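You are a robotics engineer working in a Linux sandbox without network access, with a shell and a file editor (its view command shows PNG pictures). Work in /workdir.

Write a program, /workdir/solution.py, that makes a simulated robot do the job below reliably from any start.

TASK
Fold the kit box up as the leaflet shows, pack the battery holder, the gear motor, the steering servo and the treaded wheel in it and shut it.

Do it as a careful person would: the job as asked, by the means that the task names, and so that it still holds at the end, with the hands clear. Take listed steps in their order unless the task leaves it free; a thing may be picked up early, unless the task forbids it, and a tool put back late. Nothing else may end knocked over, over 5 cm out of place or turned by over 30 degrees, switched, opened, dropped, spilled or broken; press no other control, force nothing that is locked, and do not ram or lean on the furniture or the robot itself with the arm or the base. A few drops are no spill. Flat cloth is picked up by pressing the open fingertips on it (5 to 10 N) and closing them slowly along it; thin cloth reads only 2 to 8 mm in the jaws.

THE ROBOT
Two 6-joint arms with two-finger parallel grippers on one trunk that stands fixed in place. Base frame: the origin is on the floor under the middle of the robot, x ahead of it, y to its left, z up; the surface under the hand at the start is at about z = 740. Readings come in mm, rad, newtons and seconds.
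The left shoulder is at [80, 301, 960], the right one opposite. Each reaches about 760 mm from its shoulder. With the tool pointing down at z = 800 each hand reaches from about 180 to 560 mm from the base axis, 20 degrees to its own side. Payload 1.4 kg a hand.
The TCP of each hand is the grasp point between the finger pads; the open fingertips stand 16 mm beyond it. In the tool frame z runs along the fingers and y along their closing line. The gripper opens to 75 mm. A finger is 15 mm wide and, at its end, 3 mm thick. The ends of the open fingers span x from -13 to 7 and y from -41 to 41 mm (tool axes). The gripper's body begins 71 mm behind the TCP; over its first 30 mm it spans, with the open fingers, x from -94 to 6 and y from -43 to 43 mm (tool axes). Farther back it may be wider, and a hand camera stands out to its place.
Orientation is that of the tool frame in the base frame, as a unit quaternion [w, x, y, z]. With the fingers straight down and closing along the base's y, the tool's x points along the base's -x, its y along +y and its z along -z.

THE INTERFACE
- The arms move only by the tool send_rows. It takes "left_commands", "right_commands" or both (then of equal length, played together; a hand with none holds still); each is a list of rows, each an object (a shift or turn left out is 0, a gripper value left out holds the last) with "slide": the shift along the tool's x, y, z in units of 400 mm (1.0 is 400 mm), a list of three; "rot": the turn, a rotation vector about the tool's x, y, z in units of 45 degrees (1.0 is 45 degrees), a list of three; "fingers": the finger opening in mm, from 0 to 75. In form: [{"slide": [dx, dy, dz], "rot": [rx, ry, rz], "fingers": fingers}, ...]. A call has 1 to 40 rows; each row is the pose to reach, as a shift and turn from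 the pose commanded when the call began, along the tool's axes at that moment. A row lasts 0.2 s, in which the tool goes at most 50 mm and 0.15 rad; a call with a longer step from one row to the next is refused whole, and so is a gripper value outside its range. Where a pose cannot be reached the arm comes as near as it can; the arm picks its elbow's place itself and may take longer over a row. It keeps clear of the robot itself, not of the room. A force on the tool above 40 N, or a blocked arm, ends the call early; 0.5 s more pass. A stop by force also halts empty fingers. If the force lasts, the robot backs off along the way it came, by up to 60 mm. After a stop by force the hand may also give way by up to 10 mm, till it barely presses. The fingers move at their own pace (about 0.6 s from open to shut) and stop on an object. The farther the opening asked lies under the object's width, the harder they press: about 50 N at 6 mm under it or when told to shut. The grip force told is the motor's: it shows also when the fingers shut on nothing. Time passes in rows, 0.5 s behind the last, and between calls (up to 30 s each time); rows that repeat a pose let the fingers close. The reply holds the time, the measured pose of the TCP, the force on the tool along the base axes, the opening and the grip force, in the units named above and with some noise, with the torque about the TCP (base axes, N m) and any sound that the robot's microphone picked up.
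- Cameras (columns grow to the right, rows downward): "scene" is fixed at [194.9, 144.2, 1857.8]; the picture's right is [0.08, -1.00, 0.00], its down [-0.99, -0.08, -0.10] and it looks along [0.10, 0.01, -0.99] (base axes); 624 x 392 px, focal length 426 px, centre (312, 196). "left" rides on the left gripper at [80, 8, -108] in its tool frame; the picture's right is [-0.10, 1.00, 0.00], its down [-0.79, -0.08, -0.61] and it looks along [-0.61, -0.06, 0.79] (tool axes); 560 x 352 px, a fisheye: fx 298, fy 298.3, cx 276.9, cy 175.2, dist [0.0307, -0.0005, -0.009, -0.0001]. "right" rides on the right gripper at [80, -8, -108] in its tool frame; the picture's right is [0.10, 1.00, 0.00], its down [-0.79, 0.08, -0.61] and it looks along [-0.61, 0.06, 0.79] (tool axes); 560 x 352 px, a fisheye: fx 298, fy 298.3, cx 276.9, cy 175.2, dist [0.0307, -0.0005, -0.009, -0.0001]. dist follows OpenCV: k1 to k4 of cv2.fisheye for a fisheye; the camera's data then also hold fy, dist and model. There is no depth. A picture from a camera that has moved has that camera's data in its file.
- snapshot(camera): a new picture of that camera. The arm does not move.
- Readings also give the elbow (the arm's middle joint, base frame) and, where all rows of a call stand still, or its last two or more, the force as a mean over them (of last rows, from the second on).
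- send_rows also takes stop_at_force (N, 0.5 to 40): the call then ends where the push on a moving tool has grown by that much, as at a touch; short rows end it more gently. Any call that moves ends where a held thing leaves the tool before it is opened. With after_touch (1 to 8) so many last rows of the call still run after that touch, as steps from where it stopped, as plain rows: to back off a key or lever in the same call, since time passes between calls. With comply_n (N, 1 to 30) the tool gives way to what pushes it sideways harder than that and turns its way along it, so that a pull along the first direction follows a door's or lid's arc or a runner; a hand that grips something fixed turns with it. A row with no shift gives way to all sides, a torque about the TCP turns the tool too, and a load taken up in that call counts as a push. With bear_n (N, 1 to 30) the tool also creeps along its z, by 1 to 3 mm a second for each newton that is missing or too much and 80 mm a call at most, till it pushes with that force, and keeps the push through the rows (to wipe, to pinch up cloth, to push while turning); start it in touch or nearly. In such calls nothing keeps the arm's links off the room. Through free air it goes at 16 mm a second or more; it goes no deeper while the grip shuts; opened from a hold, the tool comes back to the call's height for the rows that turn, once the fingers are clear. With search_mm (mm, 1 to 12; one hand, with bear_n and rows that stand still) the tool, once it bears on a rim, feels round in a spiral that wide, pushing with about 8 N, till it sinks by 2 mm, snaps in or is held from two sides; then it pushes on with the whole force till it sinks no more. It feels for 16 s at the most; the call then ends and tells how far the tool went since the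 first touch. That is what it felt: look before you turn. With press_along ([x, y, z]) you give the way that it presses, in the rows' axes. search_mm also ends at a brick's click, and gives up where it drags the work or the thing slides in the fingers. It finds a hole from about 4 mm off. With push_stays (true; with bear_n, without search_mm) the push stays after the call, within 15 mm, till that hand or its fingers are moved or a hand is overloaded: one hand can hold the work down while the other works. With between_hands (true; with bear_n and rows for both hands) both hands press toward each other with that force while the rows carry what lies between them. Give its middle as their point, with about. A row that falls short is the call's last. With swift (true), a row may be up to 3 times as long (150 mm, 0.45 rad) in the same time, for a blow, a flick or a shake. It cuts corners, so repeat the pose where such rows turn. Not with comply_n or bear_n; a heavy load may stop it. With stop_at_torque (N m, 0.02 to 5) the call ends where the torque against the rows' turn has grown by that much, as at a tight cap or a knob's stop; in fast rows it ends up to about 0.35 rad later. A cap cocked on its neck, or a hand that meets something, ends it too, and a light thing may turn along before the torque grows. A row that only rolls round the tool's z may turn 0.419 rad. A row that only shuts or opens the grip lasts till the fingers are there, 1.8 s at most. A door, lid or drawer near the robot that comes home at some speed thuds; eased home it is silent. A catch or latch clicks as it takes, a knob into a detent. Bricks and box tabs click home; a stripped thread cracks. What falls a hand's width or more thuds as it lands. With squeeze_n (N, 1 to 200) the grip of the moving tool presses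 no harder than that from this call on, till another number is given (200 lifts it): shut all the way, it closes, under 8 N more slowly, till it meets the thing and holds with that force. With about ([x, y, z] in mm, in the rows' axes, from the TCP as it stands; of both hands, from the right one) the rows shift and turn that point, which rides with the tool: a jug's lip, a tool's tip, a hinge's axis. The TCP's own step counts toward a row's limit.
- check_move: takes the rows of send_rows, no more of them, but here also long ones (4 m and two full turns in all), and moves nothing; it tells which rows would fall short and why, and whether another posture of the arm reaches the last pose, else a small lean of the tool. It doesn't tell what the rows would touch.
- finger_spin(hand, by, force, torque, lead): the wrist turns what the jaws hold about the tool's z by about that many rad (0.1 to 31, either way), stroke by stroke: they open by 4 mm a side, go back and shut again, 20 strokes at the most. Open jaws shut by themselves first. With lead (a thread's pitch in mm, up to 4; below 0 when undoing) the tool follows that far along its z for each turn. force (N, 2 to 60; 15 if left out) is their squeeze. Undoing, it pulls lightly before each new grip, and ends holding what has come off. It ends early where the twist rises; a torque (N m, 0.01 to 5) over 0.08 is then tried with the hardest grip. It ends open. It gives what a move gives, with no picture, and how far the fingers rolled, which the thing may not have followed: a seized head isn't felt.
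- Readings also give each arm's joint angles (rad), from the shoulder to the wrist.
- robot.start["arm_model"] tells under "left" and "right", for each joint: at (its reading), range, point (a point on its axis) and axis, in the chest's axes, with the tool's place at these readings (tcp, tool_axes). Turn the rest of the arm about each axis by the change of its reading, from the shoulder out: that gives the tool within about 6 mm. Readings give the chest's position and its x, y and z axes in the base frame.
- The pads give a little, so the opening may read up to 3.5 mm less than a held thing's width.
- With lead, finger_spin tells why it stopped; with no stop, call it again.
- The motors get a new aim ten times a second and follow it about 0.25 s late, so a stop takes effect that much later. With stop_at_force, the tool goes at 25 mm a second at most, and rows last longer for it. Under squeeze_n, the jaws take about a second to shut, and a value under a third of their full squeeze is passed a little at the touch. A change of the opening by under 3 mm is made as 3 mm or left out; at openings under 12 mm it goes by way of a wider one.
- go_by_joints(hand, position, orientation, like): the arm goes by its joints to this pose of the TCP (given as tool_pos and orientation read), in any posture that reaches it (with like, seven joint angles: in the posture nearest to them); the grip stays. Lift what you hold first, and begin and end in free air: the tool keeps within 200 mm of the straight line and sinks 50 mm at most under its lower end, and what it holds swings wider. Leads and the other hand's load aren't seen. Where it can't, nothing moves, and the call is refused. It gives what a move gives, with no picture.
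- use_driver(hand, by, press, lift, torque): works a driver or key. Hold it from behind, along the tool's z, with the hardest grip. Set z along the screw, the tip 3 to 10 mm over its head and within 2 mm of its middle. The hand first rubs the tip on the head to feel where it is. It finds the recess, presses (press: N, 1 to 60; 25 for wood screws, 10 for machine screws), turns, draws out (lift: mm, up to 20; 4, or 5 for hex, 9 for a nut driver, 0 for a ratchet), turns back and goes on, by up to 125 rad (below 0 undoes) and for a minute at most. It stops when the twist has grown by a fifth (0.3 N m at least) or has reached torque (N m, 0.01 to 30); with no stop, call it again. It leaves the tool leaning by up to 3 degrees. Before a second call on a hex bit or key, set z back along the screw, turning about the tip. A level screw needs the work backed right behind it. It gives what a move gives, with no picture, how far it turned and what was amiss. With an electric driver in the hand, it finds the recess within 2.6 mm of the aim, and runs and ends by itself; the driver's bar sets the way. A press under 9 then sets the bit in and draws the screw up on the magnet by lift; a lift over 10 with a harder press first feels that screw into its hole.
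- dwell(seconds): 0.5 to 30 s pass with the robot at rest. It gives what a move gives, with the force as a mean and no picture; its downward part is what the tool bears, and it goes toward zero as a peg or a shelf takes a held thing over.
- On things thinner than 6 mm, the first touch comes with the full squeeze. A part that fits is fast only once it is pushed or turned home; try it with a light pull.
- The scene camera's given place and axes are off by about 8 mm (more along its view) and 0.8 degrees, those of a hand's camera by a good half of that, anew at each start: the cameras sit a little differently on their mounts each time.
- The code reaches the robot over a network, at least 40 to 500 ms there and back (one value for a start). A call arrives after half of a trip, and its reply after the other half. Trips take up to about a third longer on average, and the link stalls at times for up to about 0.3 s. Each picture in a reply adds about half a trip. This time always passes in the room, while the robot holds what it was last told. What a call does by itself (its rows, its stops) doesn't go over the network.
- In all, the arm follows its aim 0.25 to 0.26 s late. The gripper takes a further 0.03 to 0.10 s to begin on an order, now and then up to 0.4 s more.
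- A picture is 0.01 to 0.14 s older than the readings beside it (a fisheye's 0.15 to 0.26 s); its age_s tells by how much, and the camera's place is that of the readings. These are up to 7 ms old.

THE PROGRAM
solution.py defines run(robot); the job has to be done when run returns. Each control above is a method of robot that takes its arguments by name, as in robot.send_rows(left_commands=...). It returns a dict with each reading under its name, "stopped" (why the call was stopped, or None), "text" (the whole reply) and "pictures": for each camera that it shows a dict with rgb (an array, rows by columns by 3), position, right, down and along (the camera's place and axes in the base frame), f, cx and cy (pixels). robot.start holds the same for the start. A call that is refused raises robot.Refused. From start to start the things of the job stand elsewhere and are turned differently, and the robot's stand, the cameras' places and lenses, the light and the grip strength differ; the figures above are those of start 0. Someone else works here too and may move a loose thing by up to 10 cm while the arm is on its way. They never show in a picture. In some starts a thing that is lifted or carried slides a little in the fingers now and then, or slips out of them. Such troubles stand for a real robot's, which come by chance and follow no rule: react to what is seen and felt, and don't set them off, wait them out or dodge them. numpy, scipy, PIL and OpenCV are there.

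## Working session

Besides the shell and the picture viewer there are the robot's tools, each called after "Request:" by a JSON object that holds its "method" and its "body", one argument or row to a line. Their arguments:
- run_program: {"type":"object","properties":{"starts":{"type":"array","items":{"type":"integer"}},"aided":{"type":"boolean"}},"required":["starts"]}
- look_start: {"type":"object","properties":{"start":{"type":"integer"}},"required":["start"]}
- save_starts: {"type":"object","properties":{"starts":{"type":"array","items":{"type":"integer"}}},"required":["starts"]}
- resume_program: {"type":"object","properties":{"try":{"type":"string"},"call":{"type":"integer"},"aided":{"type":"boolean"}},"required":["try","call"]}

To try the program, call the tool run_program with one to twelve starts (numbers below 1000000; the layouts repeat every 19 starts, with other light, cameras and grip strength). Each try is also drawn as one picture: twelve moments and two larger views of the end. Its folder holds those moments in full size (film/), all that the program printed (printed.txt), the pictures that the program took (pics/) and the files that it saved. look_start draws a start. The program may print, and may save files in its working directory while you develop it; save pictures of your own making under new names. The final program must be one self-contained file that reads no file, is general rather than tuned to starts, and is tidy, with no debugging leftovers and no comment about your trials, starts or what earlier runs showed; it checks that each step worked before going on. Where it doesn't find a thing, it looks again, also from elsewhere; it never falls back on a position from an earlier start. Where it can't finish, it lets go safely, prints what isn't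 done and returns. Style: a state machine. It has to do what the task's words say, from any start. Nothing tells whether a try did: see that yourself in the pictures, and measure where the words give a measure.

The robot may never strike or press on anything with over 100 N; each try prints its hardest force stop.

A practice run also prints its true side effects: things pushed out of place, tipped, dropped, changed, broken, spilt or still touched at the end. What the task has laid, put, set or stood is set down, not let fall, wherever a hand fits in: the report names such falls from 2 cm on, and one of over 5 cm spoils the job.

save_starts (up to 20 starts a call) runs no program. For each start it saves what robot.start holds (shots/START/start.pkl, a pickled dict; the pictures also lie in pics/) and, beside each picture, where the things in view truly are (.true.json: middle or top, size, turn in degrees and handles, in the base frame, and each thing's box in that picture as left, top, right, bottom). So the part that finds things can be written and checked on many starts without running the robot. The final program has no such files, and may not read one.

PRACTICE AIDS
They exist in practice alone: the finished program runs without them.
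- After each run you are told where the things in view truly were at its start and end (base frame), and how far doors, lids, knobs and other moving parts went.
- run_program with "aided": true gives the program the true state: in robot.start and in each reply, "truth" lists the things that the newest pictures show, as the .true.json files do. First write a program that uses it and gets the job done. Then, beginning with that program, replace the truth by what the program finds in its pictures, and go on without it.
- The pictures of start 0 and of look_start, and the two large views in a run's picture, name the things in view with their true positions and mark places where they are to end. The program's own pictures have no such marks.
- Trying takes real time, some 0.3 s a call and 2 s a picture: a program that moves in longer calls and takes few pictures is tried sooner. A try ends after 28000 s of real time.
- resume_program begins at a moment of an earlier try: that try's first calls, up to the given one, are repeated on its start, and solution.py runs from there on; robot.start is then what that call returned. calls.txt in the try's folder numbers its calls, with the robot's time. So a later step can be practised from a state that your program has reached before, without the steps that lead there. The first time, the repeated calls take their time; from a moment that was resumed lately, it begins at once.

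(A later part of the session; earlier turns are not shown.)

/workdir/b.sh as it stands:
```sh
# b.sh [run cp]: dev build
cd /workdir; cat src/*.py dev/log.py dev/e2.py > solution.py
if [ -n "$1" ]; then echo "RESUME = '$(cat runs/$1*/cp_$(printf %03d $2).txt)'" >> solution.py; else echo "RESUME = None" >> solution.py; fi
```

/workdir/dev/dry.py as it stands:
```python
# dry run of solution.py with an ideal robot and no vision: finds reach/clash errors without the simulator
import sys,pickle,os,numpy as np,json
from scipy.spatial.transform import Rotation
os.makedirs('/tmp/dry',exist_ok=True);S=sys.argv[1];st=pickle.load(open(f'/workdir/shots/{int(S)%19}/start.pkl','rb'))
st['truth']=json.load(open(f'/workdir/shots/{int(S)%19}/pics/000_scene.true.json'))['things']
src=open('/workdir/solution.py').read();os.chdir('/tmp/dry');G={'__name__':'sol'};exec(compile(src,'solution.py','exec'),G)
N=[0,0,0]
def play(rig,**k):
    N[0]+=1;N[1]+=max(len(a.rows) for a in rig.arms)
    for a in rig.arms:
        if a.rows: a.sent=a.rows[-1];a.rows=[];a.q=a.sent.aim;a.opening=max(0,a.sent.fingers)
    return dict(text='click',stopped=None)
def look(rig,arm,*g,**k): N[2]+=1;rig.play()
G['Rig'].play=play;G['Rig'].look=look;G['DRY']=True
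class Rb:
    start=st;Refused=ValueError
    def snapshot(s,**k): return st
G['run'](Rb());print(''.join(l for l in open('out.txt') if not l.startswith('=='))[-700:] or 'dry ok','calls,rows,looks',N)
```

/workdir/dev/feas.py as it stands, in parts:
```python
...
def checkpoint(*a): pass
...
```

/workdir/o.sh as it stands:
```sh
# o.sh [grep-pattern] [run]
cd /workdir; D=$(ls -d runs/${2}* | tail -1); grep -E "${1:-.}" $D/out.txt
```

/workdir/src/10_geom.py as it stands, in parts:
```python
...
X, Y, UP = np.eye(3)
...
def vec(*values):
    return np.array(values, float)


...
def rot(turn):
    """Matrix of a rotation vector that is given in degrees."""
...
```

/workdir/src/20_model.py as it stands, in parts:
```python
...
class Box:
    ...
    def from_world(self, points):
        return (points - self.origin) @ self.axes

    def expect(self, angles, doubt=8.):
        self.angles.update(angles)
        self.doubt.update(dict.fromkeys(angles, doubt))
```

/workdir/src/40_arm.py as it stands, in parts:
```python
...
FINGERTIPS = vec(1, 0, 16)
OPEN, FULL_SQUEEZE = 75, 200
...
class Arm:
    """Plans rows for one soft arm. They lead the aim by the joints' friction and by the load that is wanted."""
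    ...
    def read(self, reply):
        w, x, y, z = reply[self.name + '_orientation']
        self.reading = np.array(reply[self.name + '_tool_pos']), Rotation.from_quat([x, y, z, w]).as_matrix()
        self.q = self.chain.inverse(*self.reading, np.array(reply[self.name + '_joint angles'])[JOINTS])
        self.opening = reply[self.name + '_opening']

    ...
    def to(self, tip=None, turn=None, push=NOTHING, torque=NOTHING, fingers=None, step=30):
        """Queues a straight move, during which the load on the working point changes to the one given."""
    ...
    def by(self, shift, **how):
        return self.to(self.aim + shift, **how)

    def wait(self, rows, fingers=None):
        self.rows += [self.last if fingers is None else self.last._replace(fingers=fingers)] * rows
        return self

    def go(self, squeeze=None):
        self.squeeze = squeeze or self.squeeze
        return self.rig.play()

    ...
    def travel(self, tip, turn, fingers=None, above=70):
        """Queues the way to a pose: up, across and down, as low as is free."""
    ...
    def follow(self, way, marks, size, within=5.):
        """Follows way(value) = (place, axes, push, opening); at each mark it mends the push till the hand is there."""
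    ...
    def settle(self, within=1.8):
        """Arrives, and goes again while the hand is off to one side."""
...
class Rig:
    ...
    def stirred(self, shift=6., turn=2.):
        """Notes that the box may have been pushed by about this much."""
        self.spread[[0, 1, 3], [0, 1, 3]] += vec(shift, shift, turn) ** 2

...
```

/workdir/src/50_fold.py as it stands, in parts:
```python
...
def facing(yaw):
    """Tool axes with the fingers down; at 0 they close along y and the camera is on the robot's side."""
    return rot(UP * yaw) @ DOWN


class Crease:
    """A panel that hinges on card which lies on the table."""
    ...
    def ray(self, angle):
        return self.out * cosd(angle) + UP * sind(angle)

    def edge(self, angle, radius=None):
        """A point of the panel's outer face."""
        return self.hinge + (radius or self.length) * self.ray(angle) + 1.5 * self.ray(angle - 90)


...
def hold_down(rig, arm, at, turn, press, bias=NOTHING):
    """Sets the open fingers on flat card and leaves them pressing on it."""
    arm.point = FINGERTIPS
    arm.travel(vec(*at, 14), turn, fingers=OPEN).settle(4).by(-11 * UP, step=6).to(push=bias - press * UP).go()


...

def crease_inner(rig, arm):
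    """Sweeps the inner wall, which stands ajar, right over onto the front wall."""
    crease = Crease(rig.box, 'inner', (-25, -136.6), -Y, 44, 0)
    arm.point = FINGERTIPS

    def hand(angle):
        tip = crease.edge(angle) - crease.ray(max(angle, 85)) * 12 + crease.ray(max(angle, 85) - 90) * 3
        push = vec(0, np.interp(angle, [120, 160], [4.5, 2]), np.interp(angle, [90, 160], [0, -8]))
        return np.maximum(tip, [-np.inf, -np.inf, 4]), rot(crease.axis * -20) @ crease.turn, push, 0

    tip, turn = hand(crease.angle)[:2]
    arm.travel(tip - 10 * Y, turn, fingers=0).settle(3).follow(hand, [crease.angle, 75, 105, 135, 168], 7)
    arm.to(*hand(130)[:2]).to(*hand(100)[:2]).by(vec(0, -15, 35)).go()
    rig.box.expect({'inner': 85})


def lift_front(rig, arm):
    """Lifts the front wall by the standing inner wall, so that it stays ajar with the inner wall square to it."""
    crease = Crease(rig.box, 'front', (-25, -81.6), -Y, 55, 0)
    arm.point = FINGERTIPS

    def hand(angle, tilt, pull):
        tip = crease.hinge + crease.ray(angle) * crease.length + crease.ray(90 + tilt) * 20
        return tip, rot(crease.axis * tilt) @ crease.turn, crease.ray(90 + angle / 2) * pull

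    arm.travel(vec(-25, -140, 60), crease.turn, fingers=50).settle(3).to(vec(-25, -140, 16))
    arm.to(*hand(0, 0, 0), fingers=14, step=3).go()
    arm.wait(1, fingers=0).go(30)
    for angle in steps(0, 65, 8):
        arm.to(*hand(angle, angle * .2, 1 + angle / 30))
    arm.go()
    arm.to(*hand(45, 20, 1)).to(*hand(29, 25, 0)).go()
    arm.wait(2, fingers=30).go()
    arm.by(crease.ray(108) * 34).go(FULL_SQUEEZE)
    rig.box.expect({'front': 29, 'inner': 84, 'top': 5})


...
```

Request:
{"method": "resume_program", "body": {
  "try": "041_start3",
  "call": 116,
  "aided": true
}}

```text
start 3: the program ran to its end; ended at 268 s after 13 calls; force stops 1, the hardest at 40 N; side effects: kit box is still touched; kit box front is still touched; kit box inner is still touched; picture: runs/042_start3/film.png
truly, at the start (base frame, mm): kit box middle [357.0, -132.0, 741.0], turned -9.0 degrees; battery holder middle [438.0, -417.0, 749.0], turned 53.0 degrees; kit box inside top [357.0, -130.0, 743.0], turned -9.0 degrees; gear motor middle [441.0, 262.0, 749.0], turned -70.0 degrees; steering servo middle [284.0, 199.0, 749.0], turned -140.0 degrees; treaded wheel middle [612.0, -343.0, 749.0], turned 178.0 degrees; kit box left lid wing middle [291.0, 91.0, 741.0], turned to 0.0 degrees (shut 90.0, open 0.0); kit box left back ear middle [265.0, -11.0, 741.0], turned to 0.0 degrees (shut 90.0, open 0.0); kit box lid middle [390.0, 72.0, 741.0], turned to 0.0 degrees (shut 90.0, open 0.0); kit box back wall middle [374.0, -27.0, 741.0], turned to -0.0 degrees (shut 90.0, open 0.0); kit box lid flap middle [405.0, 167.0, 741.0], turned to 0.0 degrees (shut 90.0, open 0.0); kit box left side middle [248.0, -114.0, 741.0], turned to 0.0 degrees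 (shut 90.0, open 0.0); kit box right lid wing middle [489.0, 59.0, 741.0], turned to 0.0 degrees (shut 90.0, open 0.0); kit box right back ear middle [483.0, -45.0, 741.0], turned to 0.0 degrees (shut 90.0, open 0.0); kit box right side middle [466.0, -149.0, 741.0], turned to 0.0 degrees (shut 90.0, open 0.0); kit box left front ear middle [231.0, -220.0, 741.0], turned to -0.0 degrees (shut 90.0, open 0.0)
truly, at the end (base frame, mm): kit box middle [379.0, -141.0, 743.0], turned -7.0 degrees; battery holder middle [438.0, -417.0, 749.0], turned 53.0 degrees; kit box inside top [379.0, -139.0, 744.0], turned -7.0 degrees; gear motor middle [441.0, 262.0, 749.0], turned -70.0 degrees; steering servo middle [284.0, 199.0, 749.0], turned -140.0 degrees; treaded wheel middle [612.0, -343.0, 749.0], turned 178.0 degrees; kit box wall top middle [370.0, -221.0, 796.0], turned to 10.8 degrees (shut 90.0, open 0.0); kit box inner wall middle [372.0, -205.0, 781.0], turned to 128.8 degrees (shut 90.0, open 0.0); kit box front wall middle [370.0, -222.0, 769.0], turned to 89.9 degrees (shut 90.0, open 0.0); kit box left front ear middle [312.0, -212.0, 770.0], turned to 89.6 degrees (shut 90.0, open 0.0); kit box back wall middle [392.0, -36.0, 742.0], turned to 1.0 degrees (shut 90.0, open 0.0); kit box right side middle [467.0, -151.0, 767.0], turned to 86.4 degrees (shut 90.0, open 0.0); kit box right front ear middle [429.0, -225.0, 770.0], turned to 89.6 degrees (shut 90.0, open 0.0); kit box left side middle [292.0, -130.0, 767.0], turned to 86.4 degrees (shut 90.0, open 0.0); kit box right back ear middle [484.0, -48.0, 765.0], turned to -11.6 degrees (shut 90.0, open 0.0); kit box left back ear middle [304.0, -26.0, 765.0], turned to 0.4 degrees (shut 90.0, open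 0.0)
truly, parts that move: kit box left lid wing turns from 90 (shut) to 0 (open) degrees: 0 at the start, 0 to 0 on the way, 0 at the end; kit box left back ear turns from 90 (shut) to 0 (open) degrees: 0 at the start, 0 to 0.4 on the way, 0.4 at the end; kit box lid turns from 90 (shut) to 0 (open) degrees: 0 at the start, 0 to 0 on the way, 0 at the end; kit box back wall turns from 90 (shut) to 0 (open) degrees: -0 at the start, -0 to 1.1 on the way, 1 at the end; kit box lid flap turns from 90 (shut) to 0 (open) degrees: 0 at the start, 0 to 0 on the way, 0 at the end; kit box left side turns from 90 (shut) to 0 (open) degrees: 0 at the start, 0 to 86.4 on the way, 86.4 at the end; kit box right lid wing turns from 90 (shut) to 0 (open) degrees: 0 at the start, 0 to 0 on the way, 0 at the end; kit box right back ear turns from 90 (shut) to 0 (open) degrees: 0 at the start, -11.6 to 0 on the way, -11.6 at the end
```

```bash
cd /workdir && sh o.sh 
```

```text
#117 r roll_front -25,-101,37 e-1,-1,-1 r0,0,0 F-1,0,-1 o75 
*118 r follow -25,-59,61 e-1,2,2 r1,1,-0 F-2,4,0 o75 front=84
*119 r follow -25,-68,50 e-2,3,1 r1,1,0 F2,0,-1 o46/1 front=88 inner=73
*120 r follow -25,-67,40 e0,6,11 r2,0,0 F0,4,-8 o38/1 fe+=105 fe-=103 front=93 inner=76 s-=76 top=6
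*121 r follow -25,-67,40 e0,6,10 r2,0,0 F1,2,-8 o38/1 inner=78
*122 r follow -25,-67,40 e0,5,8 r2,0,0 F0,2,-12 o38/3 inner=80
*123 r follow -25,-71,30 e0,10,20 r4,1,-0 F2,4,-28 o34/28 inner=86 s-=79
*124 r follow -25,-71,30 e1,9,20 r3,1,-0 F2,2,-29 o32/22 inner=89 s+=80
*125 r follow -25,-71,30 e1,7,19 r2,1,-0 F1,-1,-29 o32/18 inner=90
*126 r follow -25,-76,20 e-3,5,25 r2,1,-0 F2,0,-35 o24/28 fe+=102 inner=98 s+=81 s-=81 top=1
*127 r follow -25,-76,20 e-2,4,25 r2,1,-0 F2,-2,-35 o23/24 fe-=102
*128 r follow -25,-76,20 e-2,3,24 r2,1,-0 F1,-2,-34 o23/23 inner=101
   ! send_rows ['stops so far: 1, the hardest at 40 N', 'stopped in row 2 (right hand): the force on the tool passed its limit at 40 N (the readings are from after the stop); the commanded pose is now the measured o
*129 r follow -33,-74,40 e0,0,0 r0,0,0 F-1,0,-1 o19/3 box=379,-141,743,-7,1 fe+=90 fe-=90 front=90 inner=129 s+=86 s-=86 top=11
Traceback (most recent call last):
<run_path>.Trouble: a move was cut short
```

```bash
cd /workdir
python3 - <<'E'
s=open('src/50_fold.py').read()
a=s.index("def crease_inner");b=s.index("def lift_front")
s=s[:a]+'''def fold_over(rig, arm, crease, opening, lean, press):
    """Sweeps a panel that stands ajar right over and presses it flat, so that it springs back to about square."""
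    turn, depth = rot(crease.axis * -lean) @ crease.turn, 13
    arm.point = FINGERTIPS + crease.out @ crease.turn * (opening / 2 if opening else -3)

    def hand(angle):
        tip = crease.edge(angle) - crease.ray(max(angle, 90)) * depth
        push = crease.out * np.interp(angle, [120, 165], [-4, -1]) + UP * np.interp(angle, [90, 165], [0, -10])
        return np.maximum(tip, [-np.inf, -np.inf, 5]), turn, push, opening

    arm.travel(hand(crease.angle)[0] + crease.out * 10, turn, fingers=opening).settle(3)
    arm.follow(hand, [crease.angle, 75, 105, 135, 165], 7, 7).to(push=-press * UP).wait(1).go()
    arm.to(*hand(140)[:2], -3 * UP).to(*hand(115)[:2]).to(*hand(90)[:2]).to(hand(75)[0] + 6 * UP).by(30 * UP).go()
    rig.box.expect({crease.name: 87})
    rig.stirred(3, 1)


'''+s[b:]
open('src/50_fold.py','w').write(s)
E
cat > dev/e2.py <<'E'
def park(arm):
    s = 1 if arm.name == 'left' else -1
    arm.travel(arm.box.from_world(vec(280, 400 * s, 900)), facing(0)).go()
LEANING = rot(X * -38) @ facing(-90)
def main(robot, rig):
    L, R = rig.arms; box = rig.box
    for a in rig.arms: a.squeeze = 200
    L.travel(vec(0, 190, 100), facing(-90), OPEN); rig.look(L)
    hold_down(rig, L, (0, 190), LEANING, 25)
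    checkpoint(rig, 'held')
    for s, n in ((-1, 'side-'), (1, 'side+')):
        fold_over(rig, R, Crease(box, n, (86.5 * s, 0), X * s, 47.5, 90), OPEN, 0, 26)
    checkpoint(rig, 'sides')
E
sh b.sh 033 43;  python3 dev/dry.py 3
```

```text
dry ok calls,rows,looks [17, 116, 1]
```

```bash
cd /workdir && wc -l src/*.py dev/*.py
```

```text
    72 src/10_geom.py
    99 src/20_model.py
   186 src/30_vision.py
   345 src/40_arm.py
   217 src/50_fold.py
    31 dev/base0.py
    25 dev/base1.py
    59 dev/base2.py
    84 dev/base3.py
    13 dev/cam.py
    18 dev/clear.py
    18 dev/dry.py
    14 dev/e1.py
    13 dev/e2.py
    42 dev/e_crack.py
    23 dev/feas.py
    42 dev/fitself.py
    41 dev/kin.py
     5 dev/lib.py
    78 dev/log.py
    12 dev/mo.py
     1 dev/model.py
    27 dev/t1.py
    27 dev/t10.py
    15 dev/t11.py
    21 dev/t12.py
    25 dev/t13.py
    21 dev/t14.py
     8 dev/t15.py
    25 dev/t2.py
    13 dev/t3.py
    43 dev/t4.py
    12 dev/t5.py
     5 dev/t6.py
     9 dev/t7.py
    15 dev/t8.py
    24 dev/t9.py
     5 dev/tail.py
   229 dev/vis.py
  1962 total
```

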